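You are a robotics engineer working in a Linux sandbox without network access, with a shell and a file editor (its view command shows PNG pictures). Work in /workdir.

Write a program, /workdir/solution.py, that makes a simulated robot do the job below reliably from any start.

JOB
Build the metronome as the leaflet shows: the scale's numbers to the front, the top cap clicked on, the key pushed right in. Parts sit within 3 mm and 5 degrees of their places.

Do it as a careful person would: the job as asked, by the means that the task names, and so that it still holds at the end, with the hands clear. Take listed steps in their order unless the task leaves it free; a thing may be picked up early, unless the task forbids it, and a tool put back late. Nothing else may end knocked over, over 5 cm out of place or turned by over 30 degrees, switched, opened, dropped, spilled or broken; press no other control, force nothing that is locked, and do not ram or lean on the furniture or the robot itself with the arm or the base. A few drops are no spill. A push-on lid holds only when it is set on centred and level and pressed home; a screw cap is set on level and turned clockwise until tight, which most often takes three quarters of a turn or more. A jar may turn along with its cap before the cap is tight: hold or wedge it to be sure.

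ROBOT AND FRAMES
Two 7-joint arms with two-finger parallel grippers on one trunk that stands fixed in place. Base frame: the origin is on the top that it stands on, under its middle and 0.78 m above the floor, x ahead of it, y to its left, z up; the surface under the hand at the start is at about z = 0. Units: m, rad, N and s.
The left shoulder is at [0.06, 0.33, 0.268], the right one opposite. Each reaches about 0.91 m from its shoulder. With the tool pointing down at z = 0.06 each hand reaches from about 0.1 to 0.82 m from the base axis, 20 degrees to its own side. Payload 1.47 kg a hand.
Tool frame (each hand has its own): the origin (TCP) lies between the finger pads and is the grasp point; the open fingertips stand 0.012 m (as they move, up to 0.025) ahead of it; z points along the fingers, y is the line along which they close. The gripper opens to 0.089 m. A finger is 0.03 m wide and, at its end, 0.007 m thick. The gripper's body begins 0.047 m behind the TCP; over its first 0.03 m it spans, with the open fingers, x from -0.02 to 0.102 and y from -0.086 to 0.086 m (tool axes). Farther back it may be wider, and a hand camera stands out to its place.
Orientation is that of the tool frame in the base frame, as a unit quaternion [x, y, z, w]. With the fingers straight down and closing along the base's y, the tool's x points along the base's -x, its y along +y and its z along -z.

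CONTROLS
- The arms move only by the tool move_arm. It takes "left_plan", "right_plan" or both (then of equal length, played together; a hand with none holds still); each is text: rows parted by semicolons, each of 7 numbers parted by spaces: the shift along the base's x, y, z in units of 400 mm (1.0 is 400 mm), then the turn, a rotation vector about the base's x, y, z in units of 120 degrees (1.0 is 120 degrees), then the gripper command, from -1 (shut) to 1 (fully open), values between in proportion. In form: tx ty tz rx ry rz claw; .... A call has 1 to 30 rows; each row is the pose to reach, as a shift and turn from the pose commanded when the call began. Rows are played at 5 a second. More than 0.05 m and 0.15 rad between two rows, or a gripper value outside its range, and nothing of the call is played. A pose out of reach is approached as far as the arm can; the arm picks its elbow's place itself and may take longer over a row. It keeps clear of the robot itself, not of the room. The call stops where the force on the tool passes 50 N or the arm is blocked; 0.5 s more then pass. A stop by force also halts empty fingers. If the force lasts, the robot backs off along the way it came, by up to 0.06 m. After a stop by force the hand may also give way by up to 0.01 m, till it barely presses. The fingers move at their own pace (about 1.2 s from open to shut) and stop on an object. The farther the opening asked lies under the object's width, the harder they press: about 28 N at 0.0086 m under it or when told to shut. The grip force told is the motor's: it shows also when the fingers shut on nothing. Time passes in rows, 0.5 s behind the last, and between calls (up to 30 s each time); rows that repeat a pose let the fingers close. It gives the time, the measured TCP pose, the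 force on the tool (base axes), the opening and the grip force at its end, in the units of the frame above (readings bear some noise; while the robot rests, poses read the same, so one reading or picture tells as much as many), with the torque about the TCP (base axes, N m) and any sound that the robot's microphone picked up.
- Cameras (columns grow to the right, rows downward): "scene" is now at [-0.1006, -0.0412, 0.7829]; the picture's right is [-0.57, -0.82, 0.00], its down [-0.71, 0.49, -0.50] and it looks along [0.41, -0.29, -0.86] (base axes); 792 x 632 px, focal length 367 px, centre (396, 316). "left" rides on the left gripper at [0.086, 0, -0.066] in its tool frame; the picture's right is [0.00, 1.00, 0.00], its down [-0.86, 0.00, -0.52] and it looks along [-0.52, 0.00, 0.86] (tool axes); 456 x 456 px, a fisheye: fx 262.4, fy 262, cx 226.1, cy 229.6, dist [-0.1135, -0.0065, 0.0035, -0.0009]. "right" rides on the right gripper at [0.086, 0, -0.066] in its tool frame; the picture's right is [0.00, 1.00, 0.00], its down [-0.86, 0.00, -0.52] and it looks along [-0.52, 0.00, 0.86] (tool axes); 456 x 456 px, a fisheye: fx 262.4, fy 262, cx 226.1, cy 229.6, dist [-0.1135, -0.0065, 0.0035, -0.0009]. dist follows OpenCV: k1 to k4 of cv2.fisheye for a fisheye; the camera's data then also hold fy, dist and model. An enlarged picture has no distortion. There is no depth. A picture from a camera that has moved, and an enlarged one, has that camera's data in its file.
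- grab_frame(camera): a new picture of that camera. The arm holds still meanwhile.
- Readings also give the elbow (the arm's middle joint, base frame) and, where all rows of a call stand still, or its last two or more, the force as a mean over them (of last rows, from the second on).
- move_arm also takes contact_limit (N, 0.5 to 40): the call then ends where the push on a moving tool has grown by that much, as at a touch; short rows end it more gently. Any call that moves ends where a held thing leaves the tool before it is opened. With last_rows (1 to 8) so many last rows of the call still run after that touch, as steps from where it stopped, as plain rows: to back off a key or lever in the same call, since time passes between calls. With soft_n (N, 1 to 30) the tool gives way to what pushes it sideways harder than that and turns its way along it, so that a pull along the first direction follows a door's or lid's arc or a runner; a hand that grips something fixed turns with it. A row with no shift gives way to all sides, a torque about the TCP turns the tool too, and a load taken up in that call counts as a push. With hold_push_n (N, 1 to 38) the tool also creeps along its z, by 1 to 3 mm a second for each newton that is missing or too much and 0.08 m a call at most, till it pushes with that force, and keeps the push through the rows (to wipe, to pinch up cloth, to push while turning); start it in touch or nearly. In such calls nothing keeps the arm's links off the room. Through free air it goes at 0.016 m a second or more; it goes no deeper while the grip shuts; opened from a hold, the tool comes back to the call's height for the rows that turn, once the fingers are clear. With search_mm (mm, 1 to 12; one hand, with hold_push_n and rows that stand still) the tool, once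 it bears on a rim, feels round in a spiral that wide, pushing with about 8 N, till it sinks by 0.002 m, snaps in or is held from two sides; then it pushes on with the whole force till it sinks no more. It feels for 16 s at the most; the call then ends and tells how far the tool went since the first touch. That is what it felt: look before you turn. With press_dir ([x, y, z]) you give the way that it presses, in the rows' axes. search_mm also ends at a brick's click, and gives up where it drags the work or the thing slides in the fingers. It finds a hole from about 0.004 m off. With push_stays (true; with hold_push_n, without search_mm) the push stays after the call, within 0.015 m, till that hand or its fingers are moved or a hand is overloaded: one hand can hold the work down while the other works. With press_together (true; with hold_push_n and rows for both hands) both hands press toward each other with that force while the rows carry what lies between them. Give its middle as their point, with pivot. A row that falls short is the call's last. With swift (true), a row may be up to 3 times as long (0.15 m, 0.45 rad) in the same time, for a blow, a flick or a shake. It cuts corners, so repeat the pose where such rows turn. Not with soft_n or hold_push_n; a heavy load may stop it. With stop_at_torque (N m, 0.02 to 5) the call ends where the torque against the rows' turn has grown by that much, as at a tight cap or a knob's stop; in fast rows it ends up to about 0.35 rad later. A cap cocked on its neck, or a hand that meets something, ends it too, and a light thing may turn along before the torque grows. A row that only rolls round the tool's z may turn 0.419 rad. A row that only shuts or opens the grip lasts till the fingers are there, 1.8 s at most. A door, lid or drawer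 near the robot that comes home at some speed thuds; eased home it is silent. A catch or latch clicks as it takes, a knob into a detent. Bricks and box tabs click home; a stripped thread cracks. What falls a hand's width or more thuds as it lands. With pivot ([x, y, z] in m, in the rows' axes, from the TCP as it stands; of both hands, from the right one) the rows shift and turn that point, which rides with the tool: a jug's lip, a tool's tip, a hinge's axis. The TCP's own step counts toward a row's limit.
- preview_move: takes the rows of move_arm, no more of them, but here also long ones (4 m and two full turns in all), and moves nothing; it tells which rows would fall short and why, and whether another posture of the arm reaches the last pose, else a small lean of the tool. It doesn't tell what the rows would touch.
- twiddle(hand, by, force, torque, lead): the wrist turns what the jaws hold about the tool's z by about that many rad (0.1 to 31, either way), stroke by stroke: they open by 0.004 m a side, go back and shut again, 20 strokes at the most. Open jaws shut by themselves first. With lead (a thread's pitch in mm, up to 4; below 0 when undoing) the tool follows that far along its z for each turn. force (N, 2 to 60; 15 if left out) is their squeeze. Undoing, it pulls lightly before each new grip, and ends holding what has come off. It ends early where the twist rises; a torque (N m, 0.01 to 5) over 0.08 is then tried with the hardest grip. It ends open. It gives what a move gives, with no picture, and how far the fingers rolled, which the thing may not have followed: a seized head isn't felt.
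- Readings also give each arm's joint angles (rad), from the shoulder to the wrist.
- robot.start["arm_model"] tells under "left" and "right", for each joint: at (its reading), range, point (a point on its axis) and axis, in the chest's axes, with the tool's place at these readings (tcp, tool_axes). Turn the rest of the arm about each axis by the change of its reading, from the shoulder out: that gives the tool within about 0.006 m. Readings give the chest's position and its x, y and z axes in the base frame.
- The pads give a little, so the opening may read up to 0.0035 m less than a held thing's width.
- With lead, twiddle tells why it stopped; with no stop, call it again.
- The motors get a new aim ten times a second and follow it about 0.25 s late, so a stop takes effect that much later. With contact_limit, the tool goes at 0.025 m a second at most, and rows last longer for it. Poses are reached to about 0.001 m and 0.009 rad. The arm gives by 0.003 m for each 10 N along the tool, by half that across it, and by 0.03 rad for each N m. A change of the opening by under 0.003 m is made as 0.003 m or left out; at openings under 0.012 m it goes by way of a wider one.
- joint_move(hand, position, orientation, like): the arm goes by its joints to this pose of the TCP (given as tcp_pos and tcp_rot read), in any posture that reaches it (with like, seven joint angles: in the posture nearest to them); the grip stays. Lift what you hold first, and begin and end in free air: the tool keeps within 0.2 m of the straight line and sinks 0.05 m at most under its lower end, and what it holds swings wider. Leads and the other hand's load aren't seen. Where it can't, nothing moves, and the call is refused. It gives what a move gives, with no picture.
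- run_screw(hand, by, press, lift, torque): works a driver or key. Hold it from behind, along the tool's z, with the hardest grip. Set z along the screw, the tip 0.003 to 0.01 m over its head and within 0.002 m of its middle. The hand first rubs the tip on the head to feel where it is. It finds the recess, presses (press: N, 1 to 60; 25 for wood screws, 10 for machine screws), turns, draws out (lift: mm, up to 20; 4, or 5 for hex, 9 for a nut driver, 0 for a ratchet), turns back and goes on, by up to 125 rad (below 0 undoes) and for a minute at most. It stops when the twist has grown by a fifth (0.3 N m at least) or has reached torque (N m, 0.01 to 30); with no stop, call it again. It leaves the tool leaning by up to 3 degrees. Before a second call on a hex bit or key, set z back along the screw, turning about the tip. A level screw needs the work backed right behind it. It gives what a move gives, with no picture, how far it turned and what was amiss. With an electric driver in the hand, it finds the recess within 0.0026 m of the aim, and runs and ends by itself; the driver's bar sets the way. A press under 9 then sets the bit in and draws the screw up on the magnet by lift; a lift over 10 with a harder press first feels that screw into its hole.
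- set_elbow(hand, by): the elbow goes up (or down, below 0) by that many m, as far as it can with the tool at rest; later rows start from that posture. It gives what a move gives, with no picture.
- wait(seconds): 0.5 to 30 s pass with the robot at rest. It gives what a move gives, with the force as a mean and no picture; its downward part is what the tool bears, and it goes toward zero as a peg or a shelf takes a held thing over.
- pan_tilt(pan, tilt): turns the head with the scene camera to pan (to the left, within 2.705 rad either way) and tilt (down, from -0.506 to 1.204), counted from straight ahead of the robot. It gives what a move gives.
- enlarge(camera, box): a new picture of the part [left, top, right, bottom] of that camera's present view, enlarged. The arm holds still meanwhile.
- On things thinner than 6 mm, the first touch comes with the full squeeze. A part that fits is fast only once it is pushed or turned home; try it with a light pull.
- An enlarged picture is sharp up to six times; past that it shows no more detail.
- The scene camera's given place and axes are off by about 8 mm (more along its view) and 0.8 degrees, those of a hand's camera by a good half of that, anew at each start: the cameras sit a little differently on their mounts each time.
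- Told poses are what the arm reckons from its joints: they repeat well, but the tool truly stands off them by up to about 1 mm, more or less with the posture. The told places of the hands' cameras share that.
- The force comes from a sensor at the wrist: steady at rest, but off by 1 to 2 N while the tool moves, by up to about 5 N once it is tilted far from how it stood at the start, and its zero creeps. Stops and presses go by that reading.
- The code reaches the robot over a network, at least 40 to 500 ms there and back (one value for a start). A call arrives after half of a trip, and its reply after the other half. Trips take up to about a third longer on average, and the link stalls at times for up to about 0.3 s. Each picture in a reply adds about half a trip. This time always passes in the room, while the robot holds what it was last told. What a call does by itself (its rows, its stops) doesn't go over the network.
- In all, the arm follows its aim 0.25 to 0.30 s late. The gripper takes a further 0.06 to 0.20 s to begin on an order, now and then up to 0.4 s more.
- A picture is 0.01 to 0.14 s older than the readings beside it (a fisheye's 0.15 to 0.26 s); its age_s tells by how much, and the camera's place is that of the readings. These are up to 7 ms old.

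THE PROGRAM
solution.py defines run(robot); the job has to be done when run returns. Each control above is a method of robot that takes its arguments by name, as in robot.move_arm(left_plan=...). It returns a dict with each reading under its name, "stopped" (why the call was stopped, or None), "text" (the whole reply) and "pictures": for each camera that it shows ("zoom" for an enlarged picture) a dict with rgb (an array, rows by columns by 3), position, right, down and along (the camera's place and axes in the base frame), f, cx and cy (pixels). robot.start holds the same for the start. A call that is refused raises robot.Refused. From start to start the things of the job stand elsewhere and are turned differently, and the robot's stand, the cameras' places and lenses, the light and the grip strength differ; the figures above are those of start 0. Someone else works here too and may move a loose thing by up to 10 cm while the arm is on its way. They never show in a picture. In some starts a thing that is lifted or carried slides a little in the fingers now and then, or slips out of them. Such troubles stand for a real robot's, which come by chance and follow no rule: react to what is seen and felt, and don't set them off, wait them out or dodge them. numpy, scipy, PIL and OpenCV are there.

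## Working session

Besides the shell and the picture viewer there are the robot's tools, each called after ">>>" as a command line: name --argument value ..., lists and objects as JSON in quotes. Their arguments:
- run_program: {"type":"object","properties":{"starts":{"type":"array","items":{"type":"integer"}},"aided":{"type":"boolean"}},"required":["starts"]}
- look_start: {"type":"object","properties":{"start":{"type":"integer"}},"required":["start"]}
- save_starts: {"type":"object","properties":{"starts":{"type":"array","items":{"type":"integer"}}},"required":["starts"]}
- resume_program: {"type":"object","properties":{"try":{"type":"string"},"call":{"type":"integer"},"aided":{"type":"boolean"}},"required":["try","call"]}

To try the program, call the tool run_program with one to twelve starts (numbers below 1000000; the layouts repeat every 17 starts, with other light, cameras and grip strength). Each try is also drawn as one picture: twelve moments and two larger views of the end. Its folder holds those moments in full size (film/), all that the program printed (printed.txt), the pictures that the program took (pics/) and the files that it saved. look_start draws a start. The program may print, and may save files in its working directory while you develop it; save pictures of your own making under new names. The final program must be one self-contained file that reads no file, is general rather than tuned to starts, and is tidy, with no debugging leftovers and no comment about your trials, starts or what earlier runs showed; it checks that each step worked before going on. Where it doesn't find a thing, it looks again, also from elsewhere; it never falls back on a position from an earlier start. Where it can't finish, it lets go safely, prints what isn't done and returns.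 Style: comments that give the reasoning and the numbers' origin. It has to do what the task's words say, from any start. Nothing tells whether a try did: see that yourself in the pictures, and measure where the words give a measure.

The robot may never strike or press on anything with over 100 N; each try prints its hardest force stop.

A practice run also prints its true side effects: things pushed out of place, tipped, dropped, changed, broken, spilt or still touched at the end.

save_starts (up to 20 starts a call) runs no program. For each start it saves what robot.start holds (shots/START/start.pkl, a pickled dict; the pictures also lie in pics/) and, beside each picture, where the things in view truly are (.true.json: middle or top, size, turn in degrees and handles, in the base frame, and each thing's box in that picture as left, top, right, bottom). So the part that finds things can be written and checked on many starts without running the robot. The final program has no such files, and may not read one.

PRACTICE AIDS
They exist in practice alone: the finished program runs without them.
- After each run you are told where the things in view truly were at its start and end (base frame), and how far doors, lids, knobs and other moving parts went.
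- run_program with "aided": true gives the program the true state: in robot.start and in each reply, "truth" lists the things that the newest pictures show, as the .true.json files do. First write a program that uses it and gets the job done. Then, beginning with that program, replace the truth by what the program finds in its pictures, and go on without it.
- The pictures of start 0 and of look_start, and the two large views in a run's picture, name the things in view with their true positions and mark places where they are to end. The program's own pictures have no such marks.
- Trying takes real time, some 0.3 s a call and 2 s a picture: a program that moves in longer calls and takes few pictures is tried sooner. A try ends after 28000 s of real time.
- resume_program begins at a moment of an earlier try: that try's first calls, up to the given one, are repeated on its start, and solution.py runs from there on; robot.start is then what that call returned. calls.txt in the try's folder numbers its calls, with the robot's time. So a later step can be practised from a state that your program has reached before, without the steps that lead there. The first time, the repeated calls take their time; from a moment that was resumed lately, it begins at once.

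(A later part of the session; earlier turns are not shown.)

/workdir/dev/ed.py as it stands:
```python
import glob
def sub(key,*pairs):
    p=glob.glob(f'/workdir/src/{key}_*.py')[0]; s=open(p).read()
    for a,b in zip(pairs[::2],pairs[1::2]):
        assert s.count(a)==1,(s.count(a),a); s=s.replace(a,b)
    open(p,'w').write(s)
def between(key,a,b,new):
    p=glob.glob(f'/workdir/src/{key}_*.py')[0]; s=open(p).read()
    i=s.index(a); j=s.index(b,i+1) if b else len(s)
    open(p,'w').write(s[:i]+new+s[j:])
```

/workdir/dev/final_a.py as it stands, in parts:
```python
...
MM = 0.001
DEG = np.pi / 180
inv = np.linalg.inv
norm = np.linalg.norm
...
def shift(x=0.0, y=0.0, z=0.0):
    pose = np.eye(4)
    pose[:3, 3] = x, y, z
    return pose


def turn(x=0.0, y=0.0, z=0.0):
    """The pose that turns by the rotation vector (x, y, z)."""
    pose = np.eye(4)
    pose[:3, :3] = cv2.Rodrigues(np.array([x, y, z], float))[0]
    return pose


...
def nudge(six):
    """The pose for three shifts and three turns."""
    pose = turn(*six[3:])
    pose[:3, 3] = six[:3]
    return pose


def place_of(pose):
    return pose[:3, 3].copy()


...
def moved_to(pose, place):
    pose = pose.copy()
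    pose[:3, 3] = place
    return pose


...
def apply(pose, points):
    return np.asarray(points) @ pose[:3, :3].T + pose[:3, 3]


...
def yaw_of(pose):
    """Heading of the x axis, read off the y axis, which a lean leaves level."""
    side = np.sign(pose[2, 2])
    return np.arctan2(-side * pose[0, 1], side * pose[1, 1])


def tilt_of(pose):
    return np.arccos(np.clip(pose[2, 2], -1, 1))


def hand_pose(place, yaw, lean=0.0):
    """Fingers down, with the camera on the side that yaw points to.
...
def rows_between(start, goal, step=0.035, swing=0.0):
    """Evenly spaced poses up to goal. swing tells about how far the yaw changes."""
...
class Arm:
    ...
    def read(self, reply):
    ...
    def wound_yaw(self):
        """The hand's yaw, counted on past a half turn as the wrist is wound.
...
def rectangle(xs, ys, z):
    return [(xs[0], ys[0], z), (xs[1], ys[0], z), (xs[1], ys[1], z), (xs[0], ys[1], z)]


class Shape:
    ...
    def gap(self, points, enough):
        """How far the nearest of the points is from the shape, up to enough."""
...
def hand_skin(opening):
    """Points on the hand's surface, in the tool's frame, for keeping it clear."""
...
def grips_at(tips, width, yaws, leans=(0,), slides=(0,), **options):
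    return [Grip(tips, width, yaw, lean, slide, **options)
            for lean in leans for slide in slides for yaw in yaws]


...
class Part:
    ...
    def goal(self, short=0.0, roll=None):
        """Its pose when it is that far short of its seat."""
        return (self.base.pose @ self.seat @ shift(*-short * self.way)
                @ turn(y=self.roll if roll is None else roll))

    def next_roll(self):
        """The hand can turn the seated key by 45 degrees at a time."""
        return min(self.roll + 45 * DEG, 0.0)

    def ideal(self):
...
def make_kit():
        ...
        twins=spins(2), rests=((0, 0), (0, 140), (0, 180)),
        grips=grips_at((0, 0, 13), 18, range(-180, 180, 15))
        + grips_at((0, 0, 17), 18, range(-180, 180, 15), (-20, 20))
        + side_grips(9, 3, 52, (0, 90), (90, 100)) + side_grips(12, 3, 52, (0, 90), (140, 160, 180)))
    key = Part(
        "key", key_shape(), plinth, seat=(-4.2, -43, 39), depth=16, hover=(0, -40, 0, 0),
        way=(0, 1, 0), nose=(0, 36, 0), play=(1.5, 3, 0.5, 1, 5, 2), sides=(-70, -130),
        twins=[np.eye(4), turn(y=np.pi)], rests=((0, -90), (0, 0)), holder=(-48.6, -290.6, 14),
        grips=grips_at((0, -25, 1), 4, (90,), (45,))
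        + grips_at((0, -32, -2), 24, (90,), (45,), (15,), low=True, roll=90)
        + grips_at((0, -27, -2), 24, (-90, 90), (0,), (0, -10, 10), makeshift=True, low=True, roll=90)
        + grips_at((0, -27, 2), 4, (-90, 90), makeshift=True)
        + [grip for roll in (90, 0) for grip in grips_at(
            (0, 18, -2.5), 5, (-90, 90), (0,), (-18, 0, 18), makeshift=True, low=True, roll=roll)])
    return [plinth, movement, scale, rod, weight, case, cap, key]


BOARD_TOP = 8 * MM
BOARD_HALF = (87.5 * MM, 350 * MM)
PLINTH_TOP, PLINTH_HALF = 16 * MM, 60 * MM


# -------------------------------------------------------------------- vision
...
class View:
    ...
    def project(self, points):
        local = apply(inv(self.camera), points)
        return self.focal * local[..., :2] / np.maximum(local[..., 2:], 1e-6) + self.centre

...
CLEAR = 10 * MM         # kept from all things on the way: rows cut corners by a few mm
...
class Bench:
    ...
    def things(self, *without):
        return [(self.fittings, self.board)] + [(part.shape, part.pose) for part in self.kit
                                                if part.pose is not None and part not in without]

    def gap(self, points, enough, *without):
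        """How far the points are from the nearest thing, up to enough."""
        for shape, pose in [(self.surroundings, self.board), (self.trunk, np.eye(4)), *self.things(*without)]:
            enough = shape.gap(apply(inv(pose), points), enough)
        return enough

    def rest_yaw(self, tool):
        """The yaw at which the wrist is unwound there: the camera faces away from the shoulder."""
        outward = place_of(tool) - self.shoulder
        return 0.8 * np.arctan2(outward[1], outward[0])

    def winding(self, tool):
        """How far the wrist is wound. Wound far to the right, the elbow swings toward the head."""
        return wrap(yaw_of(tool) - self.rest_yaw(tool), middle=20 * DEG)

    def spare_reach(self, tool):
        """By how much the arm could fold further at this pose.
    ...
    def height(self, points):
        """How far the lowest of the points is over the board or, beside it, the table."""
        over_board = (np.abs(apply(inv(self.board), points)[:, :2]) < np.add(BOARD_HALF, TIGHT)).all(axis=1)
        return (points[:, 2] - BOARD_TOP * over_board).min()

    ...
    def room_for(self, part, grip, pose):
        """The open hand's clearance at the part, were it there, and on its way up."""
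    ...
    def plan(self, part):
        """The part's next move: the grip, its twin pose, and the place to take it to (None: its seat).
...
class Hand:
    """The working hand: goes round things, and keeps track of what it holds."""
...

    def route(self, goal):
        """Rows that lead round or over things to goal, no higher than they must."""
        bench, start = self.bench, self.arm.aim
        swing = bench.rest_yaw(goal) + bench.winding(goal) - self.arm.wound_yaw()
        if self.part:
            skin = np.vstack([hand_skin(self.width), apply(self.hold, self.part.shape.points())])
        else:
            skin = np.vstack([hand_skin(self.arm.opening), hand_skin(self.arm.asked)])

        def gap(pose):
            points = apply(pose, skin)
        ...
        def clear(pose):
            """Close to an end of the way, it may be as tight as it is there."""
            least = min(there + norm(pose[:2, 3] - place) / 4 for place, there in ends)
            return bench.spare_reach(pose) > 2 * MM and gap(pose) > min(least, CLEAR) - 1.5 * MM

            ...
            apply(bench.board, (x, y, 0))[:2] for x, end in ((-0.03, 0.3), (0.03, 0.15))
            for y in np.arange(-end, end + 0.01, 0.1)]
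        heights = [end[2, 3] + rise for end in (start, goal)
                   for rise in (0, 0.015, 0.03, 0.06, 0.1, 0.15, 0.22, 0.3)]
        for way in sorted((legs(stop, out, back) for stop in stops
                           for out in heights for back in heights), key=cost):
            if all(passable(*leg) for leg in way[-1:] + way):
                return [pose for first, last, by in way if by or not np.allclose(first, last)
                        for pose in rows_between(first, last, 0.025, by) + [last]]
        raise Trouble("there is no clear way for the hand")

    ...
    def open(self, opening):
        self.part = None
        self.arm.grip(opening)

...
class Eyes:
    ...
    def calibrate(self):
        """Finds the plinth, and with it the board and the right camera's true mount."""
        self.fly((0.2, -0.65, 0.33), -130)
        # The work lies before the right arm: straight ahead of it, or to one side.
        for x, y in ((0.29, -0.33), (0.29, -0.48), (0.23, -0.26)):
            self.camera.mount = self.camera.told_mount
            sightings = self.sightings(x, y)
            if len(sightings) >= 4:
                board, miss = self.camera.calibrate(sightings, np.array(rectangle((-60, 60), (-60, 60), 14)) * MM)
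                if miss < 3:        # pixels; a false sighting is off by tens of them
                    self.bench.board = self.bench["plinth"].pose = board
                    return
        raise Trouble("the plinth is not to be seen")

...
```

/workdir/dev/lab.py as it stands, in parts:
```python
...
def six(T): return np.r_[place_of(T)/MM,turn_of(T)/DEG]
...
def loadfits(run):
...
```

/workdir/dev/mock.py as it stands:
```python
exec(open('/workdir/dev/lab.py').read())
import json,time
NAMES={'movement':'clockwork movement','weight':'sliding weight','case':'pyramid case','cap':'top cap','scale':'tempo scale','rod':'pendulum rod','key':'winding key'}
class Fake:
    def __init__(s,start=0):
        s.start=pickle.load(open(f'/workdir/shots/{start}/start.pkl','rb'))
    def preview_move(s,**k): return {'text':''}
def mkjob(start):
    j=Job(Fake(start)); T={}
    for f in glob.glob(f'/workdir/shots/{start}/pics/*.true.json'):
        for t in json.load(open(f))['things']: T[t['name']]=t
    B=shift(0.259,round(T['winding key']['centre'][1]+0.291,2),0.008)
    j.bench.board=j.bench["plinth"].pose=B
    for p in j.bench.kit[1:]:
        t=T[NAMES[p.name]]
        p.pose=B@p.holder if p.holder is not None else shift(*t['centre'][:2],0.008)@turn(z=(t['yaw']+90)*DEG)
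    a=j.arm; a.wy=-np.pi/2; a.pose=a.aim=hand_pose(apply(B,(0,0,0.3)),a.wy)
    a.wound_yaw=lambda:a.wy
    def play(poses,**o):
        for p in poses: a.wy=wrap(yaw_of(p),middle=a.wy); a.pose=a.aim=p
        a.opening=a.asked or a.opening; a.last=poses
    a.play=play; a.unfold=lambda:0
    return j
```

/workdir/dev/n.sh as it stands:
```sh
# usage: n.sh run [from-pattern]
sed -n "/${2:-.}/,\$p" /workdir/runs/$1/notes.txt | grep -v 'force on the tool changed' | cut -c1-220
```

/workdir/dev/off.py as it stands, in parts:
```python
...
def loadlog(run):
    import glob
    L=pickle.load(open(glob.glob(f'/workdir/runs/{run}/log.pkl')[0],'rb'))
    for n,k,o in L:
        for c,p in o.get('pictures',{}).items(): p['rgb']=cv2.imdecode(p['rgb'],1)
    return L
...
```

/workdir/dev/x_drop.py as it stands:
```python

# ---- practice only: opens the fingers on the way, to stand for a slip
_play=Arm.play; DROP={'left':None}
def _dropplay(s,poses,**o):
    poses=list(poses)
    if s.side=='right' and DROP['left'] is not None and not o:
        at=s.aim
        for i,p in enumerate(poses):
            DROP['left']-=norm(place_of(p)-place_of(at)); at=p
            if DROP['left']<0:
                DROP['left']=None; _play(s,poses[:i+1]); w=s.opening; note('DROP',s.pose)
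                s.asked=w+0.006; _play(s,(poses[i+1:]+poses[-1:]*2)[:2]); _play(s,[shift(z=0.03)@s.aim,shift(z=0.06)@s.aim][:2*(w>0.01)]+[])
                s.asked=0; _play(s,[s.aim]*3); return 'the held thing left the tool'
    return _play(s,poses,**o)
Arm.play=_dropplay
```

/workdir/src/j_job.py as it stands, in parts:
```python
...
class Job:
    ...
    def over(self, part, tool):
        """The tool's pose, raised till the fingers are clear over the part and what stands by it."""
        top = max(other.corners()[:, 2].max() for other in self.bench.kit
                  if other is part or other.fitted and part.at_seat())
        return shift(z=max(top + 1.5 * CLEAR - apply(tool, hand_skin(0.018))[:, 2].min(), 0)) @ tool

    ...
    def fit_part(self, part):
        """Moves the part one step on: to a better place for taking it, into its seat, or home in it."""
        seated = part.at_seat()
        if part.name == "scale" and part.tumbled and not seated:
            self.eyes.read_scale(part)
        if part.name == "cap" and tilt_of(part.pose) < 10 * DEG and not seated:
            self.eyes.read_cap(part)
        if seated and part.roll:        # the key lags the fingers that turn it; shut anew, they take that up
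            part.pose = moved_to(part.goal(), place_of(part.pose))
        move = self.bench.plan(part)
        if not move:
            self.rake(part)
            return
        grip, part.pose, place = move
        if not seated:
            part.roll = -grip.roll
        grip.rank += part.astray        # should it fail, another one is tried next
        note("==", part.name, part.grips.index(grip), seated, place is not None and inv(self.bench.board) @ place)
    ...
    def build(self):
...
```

View /tmp/m.png

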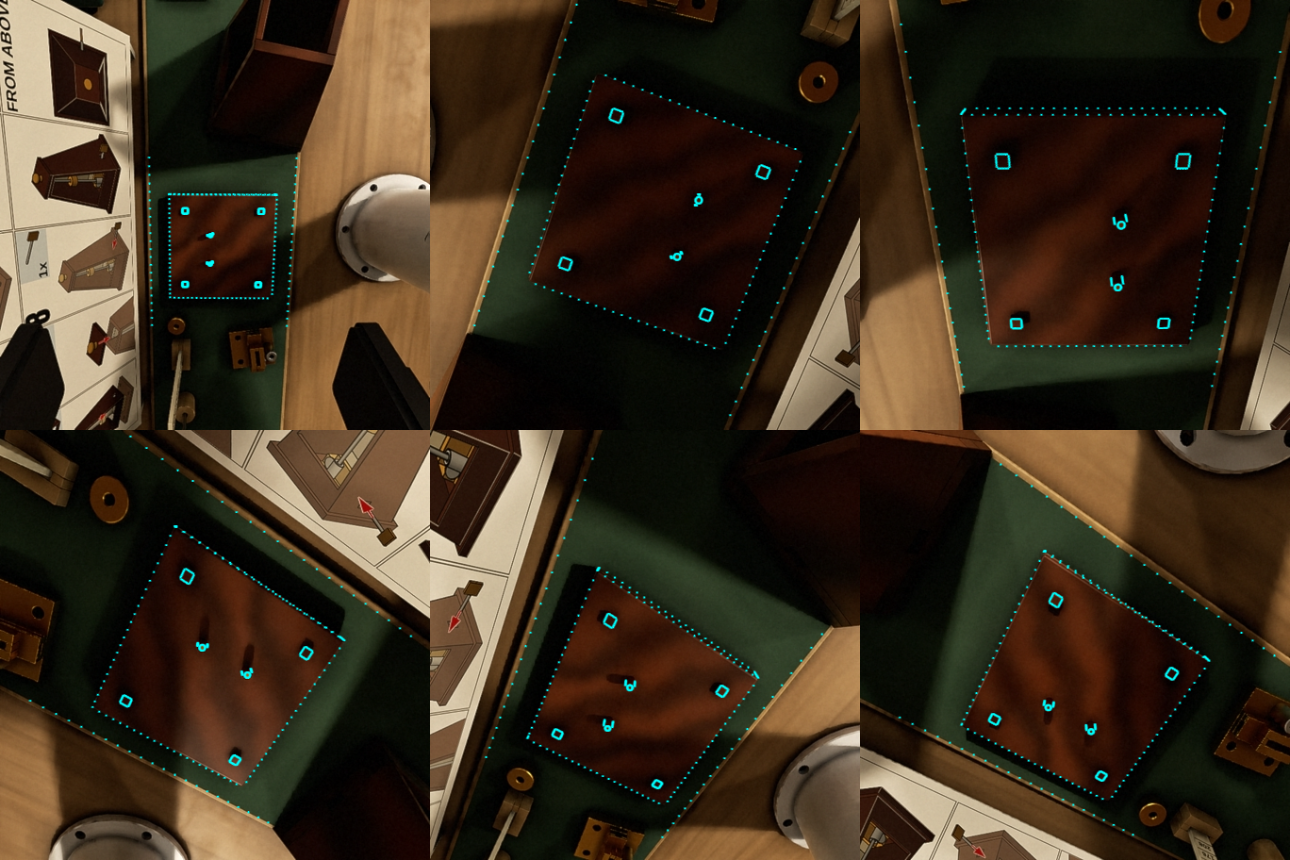

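```bash
cd /workdir && cat > /tmp/c.py <<'EOF'
exec(open('/workdir/dev/lab.py').read())
def sight(run,lo,hi):
    F=loadfits(run); S={}
    for f in F:
        if f['name']=='plinth' and tuple(f['spreads'])==(5,5,5,.5,.5,2) and lo<=f['call']<=hi and (f['call'] not in S or f['out'][1]>S[f['call']]['out'][1]): S[f['call']]=f
    return [(f['views'][0],f['out'][0]) for f in S.values()]
pts=np.array(rectangle((-60,60),(-60,60),14))*MM
def cal(S,sp,label):
    mount=S[0][0].mount.copy(); f0=[v.focal for v,_ in S]
    T=[v.project(apply(p,pts)) for v,p in S]; first=S[0][1]
    level=shift(first[0,3],first[1,3],BOARD_TOP)@turn(z=yaw_of(first))
    sp=np.array(sp)*np.r_[[MM]*3,[DEG]*3,[MM]*3,[DEG]*3,0.01]
    def m(x):
        n=x*sp; o=[]
        for (v,_),t,f in zip(S,T,f0):
            v.mount=mount@nudge(n[:6]); v.focal=f*(1+n[12]); o.append(v.project(apply(level@nudge(n[6:12]),pts))-t); v.mount=mount; v.focal=f
        return np.array(o)
    r=least_squares(lambda x:np.r_[m(x).ravel(),x],np.zeros(13),loss='soft_l1'); n=r.x*sp
    print(label,'mount',six(nudge(n[:6])),'board',six(level@nudge(n[6:12])),'f%% %.2f'%(n[12]*100),'miss',norm(m(r.x),axis=2).mean(1),r.nfev,r.status)
    return m(r.x)
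if __name__=='__main__':
  for lo,hi in ((0,18),(19,31),(0,44)):
    S=sight('048_start1010',lo,hi)
    r=cal(S,[4]*3+[.5]*3+[20,20,.4,.15,.15,3,0],'std  ')
    if hi==18: print(r.mean(1))
    cal(S,[4]*3+[.5]*3+[20,20,5,1,1,3,0],'z    ')
    cal(S,[4]*3+[.5]*3+[20,20,.4,.15,.15,3,3],'focal')
    cal(S,[40]*3+[5]*3+[20,20,.4,.15,.15,3,0],'mount')
  L=loadlog('048_start1010')
  for v,p in S[:7]:
    o=L[v.call-1][2]; T=shift(*o['right_tcp_pos']); T[:3,:3]=Rotation.from_quat(o['right_tcp_rot']).as_matrix()
    print(v.call,six(inv(T)@v.tool),np.array(o['right_joint angles']),L[v.call][2]['pictures']['zoom'].get('age_s'))
  print({k:v for k,v in L[0][2]['pictures']['right'].items() if k!='rgb'}, L[0][2]['right_tcp_pos'], L[0][2]['right_tcp_rot'], six(S[0][0].mount))
EOF
python /tmp/c.py
```

```text
std   mount [-2.06  1.94 -2.46 -0.56 -0.29  0.21] board [ 258.94 -312.86    8.31   -0.03    0.02   -0.54] f% 0.00 miss [0.42 0.74 1.3  1.03 1.03 3.17] 19 4
[[-0.23  0.19]
 [-0.19 -0.09]
 [-1.01 -0.73]
 [ 0.96  0.22]
 [ 0.37 -0.76]
 [ 0.26  3.15]]
z     mount [-2.04  3.08 -3.04 -0.44 -0.29  0.2 ] board [ 258.97 -312.92    9.31   -0.29    0.14   -0.53] f% 0.00 miss [0.45 0.67 1.   1.1  0.89 3.24] 14 2
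focal mount [-2.11  1.85 -3.59 -0.57 -0.28  0.2 ] board [ 258.94 -312.84    8.26   -0.03    0.02   -0.52] f% 0.43 miss [0.51 0.65 1.28 1.01 1.   3.2 ] 15 2
mount mount [-2.2   1.48 -2.53 -0.64 -0.28  0.27] board [ 258.94 -312.85    8.29   -0.03    0.02   -0.59] f% 0.00 miss [0.39 0.74 1.32 1.   0.99 3.22] 16 2
std   mount [-2.76  1.51 -1.99 -0.59 -0.13  0.18] board [ 259.27 -312.61    8.1    -0.04    0.01   -0.4 ] f% 0.00 miss [0.34 0.95 0.8  0.98 1.04 3.74] 14 2
z     mount [-2.85  1.87 -2.29 -0.56 -0.12  0.19] board [ 259.28 -312.65    8.48   -0.34    0.07   -0.39] f% 0.00 miss [0.33 0.95 0.7  1.02 0.94 3.74] 14 2
focal mount [-2.75  1.63 -1.68 -0.57 -0.13  0.18] board [ 259.27 -312.61    8.11   -0.04    0.01   -0.4 ] f% -0.12 miss [0.31 0.97 0.81 0.98 1.04 3.73] 12 2
mount mount [-3.2   1.31 -1.99 -0.62 -0.06  0.23] board [ 259.28 -312.6     8.1    -0.04    0.01   -0.42] f% 0.00 miss [0.29 0.92 0.79 0.96 1.03 3.78] 15 2
std   mount [-1.99  1.31 -2.17 -0.66 -0.27  0.17] board [ 259.32 -312.69    8.38   -0.1     0.02   -0.48] f% 0.00 miss [0.85 0.58 1.26 1.04 1.25 3.85 0.46 0.87 0.78 1.13 1.23 3.57 0.96 2.12 2.2  1.58 2.11 2.6 ] 13 2
z     mount [-1.98  1.71 -2.48 -0.63 -0.27  0.17] board [ 259.34 -312.73    8.81   -0.39    0.06   -0.48] f% 0.00 miss [0.82 0.57 1.08 1.08 1.15 3.89 0.47 0.9  0.69 1.18 1.13 3.6  0.89 2.16 2.22 1.61 2.04 2.62] 11 2
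focal mount [-2.01  0.76 -4.   -0.74 -0.26  0.16] board [ 259.33 -312.66    8.23   -0.13    0.02   -0.48] f% 0.69 miss [0.83 0.54 1.2  1.01 1.2  3.91 0.48 0.81 0.8  1.11 1.17 3.63 0.79 2.09 2.27 1.56 2.03 2.66] 12 2
mount mount [-1.99  1.15 -2.19 -0.69 -0.27  0.18] board [ 259.32 -312.68    8.38   -0.1     0.02   -0.49] f% 0.00 miss [0.82 0.59 1.26 1.03 1.25 3.87 0.5  0.86 0.78 1.13 1.22 3.59 0.94 2.11 2.21 1.58 2.09 2.62] 11 2
7 [ 0.02  0.23 -0.13  0.06 -0.02 -0.  ] [-0.78 -1.15  0.62  2.43  0.24  1.61  1.15] 0.188
10 [ 0.1  -0.31  0.05  0.1   0.08  0.  ] [ 0.59 -1.1  -0.7   2.61 -0.26  1.56 -1.67] 0.181
12 [-0.19 -0.05 -0.32  0.1  -0.02  0.04] [ 0.51 -1.01 -0.11  2.71 -0.25  1.51 -1.09] 0.18
14 [-0.21 -0.39 -0.05  0.06 -0.1   0.01] [ 0.15 -1.06 -0.07  2.74 -0.06  1.47 -0.4 ] 0.191
16 [ 0.31 -0.2  -0.55  0.09  0.05 -0.03] [-0.34 -0.91  0.12  2.66  0.21  1.52  0.75] 0.183
18 [ 0.03  0.19 -0.18  0.01  0.07 -0.01] [-0.77 -1.26  0.5   2.7   0.47  1.65  2.05] 0.195
20 [-0.07  0.07 -0.19  0.01  0.    0.01] [-0.69 -0.88  0.25  2.49 -0.12  1.34  1.08] 0.169
{'position': array([-0.02, -0.73,  0.37]), 'right': array([ 0.,  1., -0.]), 'down': array([ 0.86, -0.  ,  0.51]), 'along': array([ 0.51, -0.  , -0.86]), 'f': 262.4, 'cx': 226.1, 'cy': 229.6, 'fy': 262.0, 'dist': array([-0.11, -0.01,  0.  , -0.  ]), 'model': 'fisheye', 'age_s': 0.183} [0.0683, -0.7297, 0.3085] [0.002, 1.0, -0.001, -0.002] [ 86.47   1.02 -65.56 -24.45 -24.37  87.62]
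```

```bash
cd /workdir && cat dev/upto.py; cat > /tmp/r.py <<'EOF'
exec(open('/workdir/dev/lab.py').read())
def note(*a): pass
class Stop(Exception): pass
class Rep:
    Refused=ValueError
    def __init__(s,run): s.L=loadlog(run); s.i=0; s.start=s.L[0][2]
    def __getattr__(s,n):
        def g(**k):
            s.i+=1; assert s.L[s.i][0]==n; return s.L[s.i][2]
        return g
r=Rep('048_start1001'); j=Job(r); _route=Hand.route
def route(s,goal):
    try: return _route(s,goal)
    except Trouble: s.goal=goal; raise Stop
Hand.route=route
try: j.build()
except Stop: pass
b=j.bench; h=j.hand; B=inv(b.board)
print('start',place_of(B@h.arm.aim),yaw_of(h.arm.aim)/DEG,(np.pi-tilt_of(h.arm.aim))/DEG,h.arm.wound_yaw()/DEG)
print('goal',place_of(B@h.goal),yaw_of(h.goal)/DEG,(np.pi-tilt_of(h.goal))/DEG,(b.rest_yaw(h.goal)+b.winding(h.goal))/DEG)
skin=np.vstack([hand_skin(h.arm.opening),hand_skin(h.arm.asked)])
for nm,e in (('start',h.arm.aim),('goal',h.goal)):
  for z in (-0.1,-0.05,0,0.015,0.03,0.06,0.1,0.15,0.22,0.3):
    P=apply(shift(z=z)@e,skin)
    print(nm,z,'reach %.0f'%(b.spare_reach(shift(z=z)@e)/MM),['%.0f'%(s.gap(apply(inv(p),P),0.03)/MM) for s,p in [(b.surroundings,b.board),(b.trunk,np.eye(4)),*b.things()]])
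EOF
python /tmp/r.py; sh dev/n.sh 048_start1001 TROUBLE | grep -v likely | head -20
```

```text
# replays a run offline with its own solution.py up to the first hunt at or after a call; gives job, part, views
import sys,pickle,cv2,os,types
def upto(run,call):
    os.chdir('/tmp'); g={}
    src=open(f'/workdir/runs/{run}/solution.py').read()
    src=src[:src.index('# ---- practice only') if '# ---- practice only' in src else src.index('# ---- development harness')]
    m=types.ModuleType('old'); sys.modules['old']=m; g=m.__dict__; g['note']=lambda *a:None
    exec(src,g)
    class Stop(Exception): pass
    class R:
        Refused=KeyError
        def __init__(s):
            s.L=pickle.load(open(f'/workdir/runs/{run}/log.pkl','rb')); s.i=0; s.start=s._o(); s.skip={}; d=None
            for l in open(f'/workdir/runs/{run}/notes.txt'):
                if ' DROP ' in l: d=int(l.split()[0])
                elif d and ' stop ' in l: s.skip[d]=int(l.split()[0]); d=None
        def _o(s):
            o=dict(s.L[s.i][2]); o['pictures']={c:{**p,'rgb':cv2.imdecode(p['rgb'],1)} for c,p in o['pictures'].items()}; return o
        def __getattr__(s,n):
            def f(**k):
                s.i+=1; assert s.L[s.i][0]==n,(s.i,n)
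                if s.i in s.skip: s.i=s.skip[s.i]; return dict(s._o(),stopped='the held thing left the tool')
                return s._o()
            return f
    r=R(); h=g['Eyes'].hunt; out={}
    def hunt(s,part,views):
        if r.i>=call:
            pv=lambda v:dict(picture=dict(rgb=v.rgb,f=v.focal,cx=v.centre[0]+.5,cy=v.centre[1]+.5),tool=v.tool,mount=v.mount)
            out.update(part=part.name,views=[pv(v) for v in views],first=[pv(v) for v in s.first_views],board=s.bench.board,call=r.i,
               kit={p.name:dict(pose=p.pose,fitted=p.fitted,last_held=p.last_held,tries=p.tries) for p in s.bench.kit})
            raise Stop
        return h(s,part,views)
    g['Eyes'].hunt=hunt
    try: g['run'](r)
    except Stop: pickle.dump(out,open(f'/tmp/state_{run}_{call}.pkl','wb'))
if __name__=='__main__': upto(sys.argv[1],int(sys.argv[2]))
start [-0.02  0.19  0.21] 89.97908165909489 18.069884944545958 89.9790816590949
goal [-0.    0.26  0.08] -69.36193086414688 6.007324522450824 -69.36193086414687
start -0.1 reach 28 ['30', '30', '30', '30', '30', '9', '8', '30', '30', '30', '30']
start -0.05 reach 54 ['30', '30', '30', '30', '30', '22', '9', '30', '30', '30', '30']
start 0 reach 89 ['30', '30', '30', '30', '30', '30', '30', '30', '30', '30', '30']
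start 0.015 reach 100 ['30', '30', '30', '30', '30', '30', '30', '30', '30', '30', '30']
start 0.03 reach 112 ['30', '30', '30', '30', '30', '30', '30', '30', '30', '30', '30']
start 0.06 reach 136 ['30', '30', '30', '30', '30', '30', '30', '30', '30', '30', '30']
start 0.1 reach 171 ['30', '30', '30', '30', '30', '30', '30', '30', '30', '30', '30']
start 0.15 reach 215 ['30', '30', '30', '30', '30', '30', '30', '30', '30', '30', '30']
start 0.22 reach 279 ['30', '30', '30', '30', '30', '30', '30', '30', '30', '30', '30']
start 0.3 reach 354 ['30', '30', '30', '30', '30', '30', '30', '30', '30', '30', '30']
goal -0.1 reach 123 ['25', '30', '-5', '30', '-3', '13', '6', '30', '30', '30', '30']
goal -0.05 reach 121 ['29', '30', '30', '30', '4', '14', '6', '30', '30', '30', '30']
goal 0 reach 128 ['28', '30', '30', '30', '18', '15', '8', '30', '30', '30', '30']
goal 0.015 reach 132 ['28', '30', '30', '30', '30', '15', '9', '30', '30', '30', '30']
goal 0.03 reach 137 ['27', '30', '30', '30', '30', '17', '9', '30', '30', '30', '30']
goal 0.06 reach 148 ['4', '30', '30', '30', '30', '28', '27', '30', '30', '30', '30']
goal 0.1 reach 168 ['4', '30', '30', '30', '30', '30', '30', '30', '30', '30', '30']
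goal 0.15 reach 198 ['-14', '30', '30', '30', '30', '30', '30', '30', '30', '30', '30']
goal 0.22 reach 246 ['-20', '30', '30', '30', '30', '30', '30', '30', '30', '30', '30']
goal 0.3 reach 309 ['-20', '30', '30', '30', '30', '30', '30', '30', '30', '30', '30']
31 TROUBLE there is no clear way for the hand
36 find case [5.7 -152.6 -0.1 -0.2 0.0 170.0] 0.74
36 find plinth [0.1 0.6 0.0 -0.0 0.0 -0.1] 1.00
36 find key [-49.1 -289.8 14.0 -0.0 1.9 -0.3] 1.00
36 find cap [38.3 -285.6 -0.1 -0.0 -0.0 90.1] 0.64
39 find rod [42.0 204.6 -0.0 -1.5 0.7 -0.0] 1.00
40 find scale [47.1 134.3 -0.0 -0.2 1.7 -0.5] 1.00
40 find movement [-0.7 263.0 -0.2 0.0 -0.1 -69.5] 0.54
40 find weight [4.6 110.9 -0.2 -0.0 -0.0 0.1] 0.80
45 find movement [-2.1 262.2 -0.2 0.0 -0.0 -69.4] 0.59
55 hunt movement [257.5 -47.6 28.0] [258.7 -47.0 28.5] 0.12 0.68
55 == movement 0 False False
58 see movement [-0.1 1.3 0.2 0.0 0.0 0.6] 0.85
61 see movement [-0.0 0.0 0.2 0.0 0.1 -0.0] 0.78
64 held movement [0.3 -0.2 0.0 0.1 0.4 0.1] 0.77 0.77
68 held movement [-0.2 -0.0 -0.0 -0.0 -0.5 0.0] 0.76 0.76
68 base plinth [-0.6 -0.2 0.0 0.0 -0.0 -0.2] 0.56
71 left 0.21 force [-0.6 -0.5 2.0] at [0.5 -0.1 0.2 -0.0 0.1 -0.0]
74 press 0.1:5 -0.0:7 0.1:2 force [0.0 -0.5 2.0] True [0.4 -0.2 0.1 -0.0 0.2 0.1]
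81 check plinth [-0.1 0.2 0.0 0.1 0.0 -0.1] 0.66
```

```bash
cd /workdir && python - <<'EOF'
exec(open('dev/ed.py').read())
sub('g','''    def route(self, goal):
        """Rows that lead round or over things to goal, no higher than they must."""
''','''    def route(self, goal, room=CLEAR):
        """Rows that lead round or over things to goal with that much room, no higher than they must."""
''','min(least, CLEAR) - 1.5 * MM','min(least, room) - 1.5 * MM',
'''rows_between(first, last, 0.025, by) + [last]]
''','''rows_between(first, last, 2.5 * room, by) + [last]]
        if room == CLEAR:       # shorter rows cut corners less, and so get by with less room
            return self.route(goal, CLEAR / 2)
''')
sub('h','''                if miss < 3:        # pixels; a false sighting is off by tens of them
''','''                if miss < 8:        # pixels: the arm's own error makes a few, a false sighting tens of them
''')
EOF
cat > /tmp/k.py <<'EOF'
exec(open('/workdir/dev/mock.py').read())
j=mkjob(1); b=j.bench
for y in (-0.26,-0.31,-0.36):
    b.board=b['plinth'].pose=shift(0.259,y,0.008)
    for p in b.kit[1:]:
        p.pose=p.goal(); p.fitted=True
    k=b['key']; k.fitted=False
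    print(y,'faces',[(r,float(round(b.room_for(k,k.grips[0],k.goal(roll=r*DEG))/MM,1))) for r in (-50,-45,-40,-35,-30,-25,-20,0,30,35,40,45)])
    print(y,'edges',[(r,float(round(b.room_for(k,k.grips[1],k.goal(roll=(r-90)*DEG))/MM,1))) for r in (-50,-45,-40,-35,-30,-25,-20,0,30,35,40,45)])
    for lean in (50,55,60):
        g=grips_at((0, -25, 1), 4, (90,), (lean,))[0]
        print('  lean',lean,[(r,float(round(b.room_for(k,g,k.goal(roll=r*DEG))/MM,1)),round(b.gap(apply(k.goal(roll=r*DEG)@g.pose,hand_skin(g.opening)),CLEAR,k)/MM),round(b.height(apply(k.goal(roll=r*DEG)@g.pose,hand_skin(g.opening)))/MM),round(b.spare_reach(k.goal(roll=r*DEG)@g.pose)/MM)) for r in (-50,-45,0)])
EOF
python /tmp/k.py; grep -l "rolled" runs/*/notes.txt; cat dev/slip.sh dev/x_slip.py dev/x_roll.py
```

```text
-0.26 faces [(-50, 0.0), (-45, 0.0), (-40, 0.0), (-35, 6.6), (-30, 6.9), (-25, 7.2), (-20, 7.5), (0, 8.6), (30, 6.9), (35, 6.6), (40, -1.7), (45, -14.2)]
-0.26 edges [(-50, 0.0), (-45, 0.0), (-40, 0.0), (-35, 0.0), (-30, 5.3), (-25, 5.7), (-20, 6.1), (0, 7.6), (30, 5.3), (35, 4.9), (40, 0.5), (45, -12.7)]
  lean 50 [(-50, -9.8, -10, 10, 37), (-45, -2.2, -2, 16, 35), (0, 9.7, 10, 28, 88)]
  lean 55 [(-50, 0.0, -4, 6, 61), (-45, 0.0, 3, 11, 59), (0, 10.0, 10, 27, 103)]
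  lean 60 [(-50, 0.0, 3, 2, 84), (-45, 0.0, 9, 7, 82), (0, 10.0, 10, 27, 119)]
-0.31 faces [(-50, 5.7), (-45, 6.0), (-40, 6.3), (-35, 6.6), (-30, 6.9), (-25, 7.2), (-20, 7.5), (0, 8.6), (30, 6.9), (35, 6.6), (40, -1.7), (45, -14.2)]
-0.31 edges [(-50, -0.7), (-45, 4.1), (-40, 4.5), (-35, 4.9), (-30, 5.3), (-25, 5.7), (-20, 6.1), (0, 7.6), (30, 5.3), (35, 4.9), (40, 0.5), (45, -12.7)]
  lean 50 [(-50, 6.7, 7, 10, 84), (-45, 7.0, 7, 16, 82), (0, 9.7, 10, 28, 129)]
  lean 55 [(-50, 0.0, 8, 6, 107), (-45, 0.0, 8, 11, 106), (0, 10.0, 10, 27, 145)]
  lean 60 [(-50, 0.0, 9, 2, 130), (-45, 0.0, 9, 7, 128), (0, 10.0, 10, 27, 161)]
-0.36 faces [(-50, 5.7), (-45, 6.0), (-40, 6.3), (-35, 6.6), (-30, 6.9), (-25, 7.2), (-20, 7.5), (0, 8.6), (30, 6.9), (35, 6.6), (40, -1.7), (45, -14.2)]
-0.36 edges [(-50, 3.6), (-45, 4.1), (-40, 4.5), (-35, 4.9), (-30, 5.3), (-25, 5.7), (-20, 6.1), (0, 7.6), (30, 5.3), (35, 4.9), (40, 0.5), (45, -12.7)]
  lean 50 [(-50, 6.7, 7, 10, 132), (-45, 7.0, 7, 16, 131), (0, 9.7, 10, 28, 172)]
  lean 55 [(-50, 0.0, 8, 6, 155), (-45, 0.0, 8, 11, 153), (0, 10.0, 10, 27, 189)]
  lean 60 [(-50, 0.0, 9, 2, 177), (-45, 0.0, 9, 7, 176), (0, 10.0, 10, 27, 205)]
# usage: slip.sh "scale rod" howmany
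cd /workdir; (cat dev/x_drop.py; echo "WHICH='$1'.split(); HOWMANY=$2"; cat dev/x_slip.py) > /tmp/x.py; sh dev/build.sh /tmp/x.py
_rng=np.random.default_rng(); _close=Hand.close_on
_todo=list(_rng.choice(WHICH,HOWMANY,replace=False))
def _cl(s,part,grip):
    _close(s,part,grip); DROP['left']=None
    if part.name in _todo:
        _todo.remove(part.name); DROP['left']=_rng.uniform(0.035,{'scale':0.15,'key':0.17,'rod':0.22,'movement':0.15}.get(part.name,0.3))
Hand.close_on=_cl

def run(robot):
    import pickle
    robot.start=dict(robot.start); robot.start['arm_model']=pickle.load(open('/workdir/shots/0/start.pkl','rb'))['arm_model']
    a=Arm(robot,'right'); a.asked=0
    T={}
    def show(tag):
        T.update({t['name']:t for t in a.reply.get('truth',[])}); P=np.array(T['metronome plinth']['centre'])
        print(tag,a.reply['stopped'],a.reply.get('heard'),a.force,a.reply['right_wrist_torque'],'o%.1f'%(a.opening/MM),' '.join('%s(%d,%d t%s)'%(n.split()[1][:3],*np.round((T[n]['centre']-P)[:2]*1000-s),T[n].get('tilt')) for n,s in (('clockwork movement',(-2,0)),('sliding weight',(-20,0)),('winding key',(-4,-43))) if n in T))
    a.move(a.aim,rest=1); show('start')
    P=shift(*T['winding key']['centre'][:2],0.0467)@turn(z=(T['winding key']['yaw']+90)*DEG)
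    h=a.aim
    def roll(d0,d1):
        print(a.play([P@turn(y=d*DEG)@inv(P)@h for d in np.linspace(d0,d1,int(abs(d1-d0)/3)+2)]),end=' '); show('roll%d'%d1)
    roll(0,5)
    if abs(a.reply['right_wrist_torque'][1])<0.4:
        roll(5,20); roll(20,45); print(a.joints); roll(45,0); roll(0,-25); roll(-25,-45); print(a.joints); a.grip(0.022); show('open'); a.grip(0); roll(-45,0)
    a.grip(0.022); show('open')
```

```bash
cd /workdir && python - <<'EOF'
exec(open('dev/ed.py').read())
sub('d','''        """The hand can turn the seated key by 45 degrees at a time."""
        return min(self.roll + 45 * DEG, 0.0)
''','''        """How far the seated key is still turned after the hand's next stroke."""
        return min(self.roll + MOST_ROLL, 0.0)
''','''        grips=grips_at((0, -25, 1), 4, (90,), (45,))
''','''        grips=grips_at((0, -25, 1), 4, (90,), (45, 50))
''','''PLINTH_TOP, PLINTH_HALF = 16 * MM, 60 * MM
''','''PLINTH_TOP, PLINTH_HALF = 16 * MM, 60 * MM
MOST_ROLL = 35 * DEG    # of the hand about the seated key, between the leaflet and the arm's column
''')
sub('j','''        if seated and part.roll:        # the key lags the fingers that turn it; shut anew, they take that up
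            part.pose = moved_to(part.goal(), place_of(part.pose))
''','''        if seated and -60 * DEG < part.roll < 0:
            # Two strokes turn a flat key by 70 degrees. The fingers do the rest as they shut on its wing.
            part.roll = -MOST_ROLL
            part.pose = moved_to(part.goal(), place_of(part.pose))
''')
EOF
cat > /tmp/k.py <<'EOF'
exec(open('/workdir/dev/mock.py').read())
j=mkjob(1); b=j.bench
for y in (-0.26,-0.31,-0.41):
  for dx,dy,yaw in ((0,0,0),(-.002,.005,-1.5),(.002,.005,1.5)):
    b.board=shift(0.259,y,0.008); b['plinth'].pose=b.board@shift(dx,dy)@turn(z=yaw*DEG); b['key'].roll=0
    for p in b.kit[1:]:
        p.pose=p.goal(); p.fitted=True
    k=b['key']; k.fitted=False; o=[]
    for r in (-90,-35,0):
        k.roll=r*DEG; k.pose=k.goal(); m=b.plan(k); o.append(m and k.grips.index(m[0]))
        if m:
            j.arm.pose=j.arm.aim=hand_pose(apply(b.board,(0,-0.2,0.2)),-90*DEG); j.arm.wy=-90*DEG; j.arm.opening=0.089; j.arm.asked=0.05
            try: o.append(len(j.hand.route(j.over(k,m[1]@m[0].pose))))
            except Trouble: o.append('no way')
    print(y,dx,dy,yaw,o)
EOF
python /tmp/k.py; python /tmp/r.py 2>&1 | tail -1; sh dev/slip.sh key 1; for s in $(seq 0 16); do python - <<EOF
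import json,glob
T={t['name']:t for f in glob.glob('shots/$s/pics/*.true.json') for t in json.load(open(f))['things']}
print($s,round(T['winding key']['centre'][1]+0.291,2),end='; ')
EOF
done
```

```text
-0.26 0 0 0 [2, 30, 0, 43, 0, 30]
-0.26 -0.002 0.005 -1.5 [2, 29, 1, 43, 0, 29]
-0.26 0.002 0.005 1.5 [2, 30, 0, 43, 0, 30]
-0.31 0 0 0 [2, 30, 0, 31, 0, 30]
-0.31 -0.002 0.005 -1.5 [2, 29, 0, 43, 0, 29]
-0.31 0.002 0.005 1.5 [2, 30, 0, 31, 0, 30]
-0.41 0 0 0 [2, 30, 0, 31, 0, 30]
-0.41 -0.002 0.005 -1.5 [2, 29, 0, 31, 0, 29]
-0.41 0.002 0.005 1.5 [2, 30, 0, 31, 0, 30]
TypeError: route() takes 2 positional arguments but 3 were given
0 -0.31; 1 -0.31; 2 -0.36; 3 -0.41; 4 -0.31; 5 -0.41; 6 -0.31; 7 -0.31; 8 -0.31; 9 -0.31; 10 -0.31; 11 -0.26; 12 -0.31; 13 -0.31; 14 -0.31; 15 -0.31; 16 -0.36; 
```

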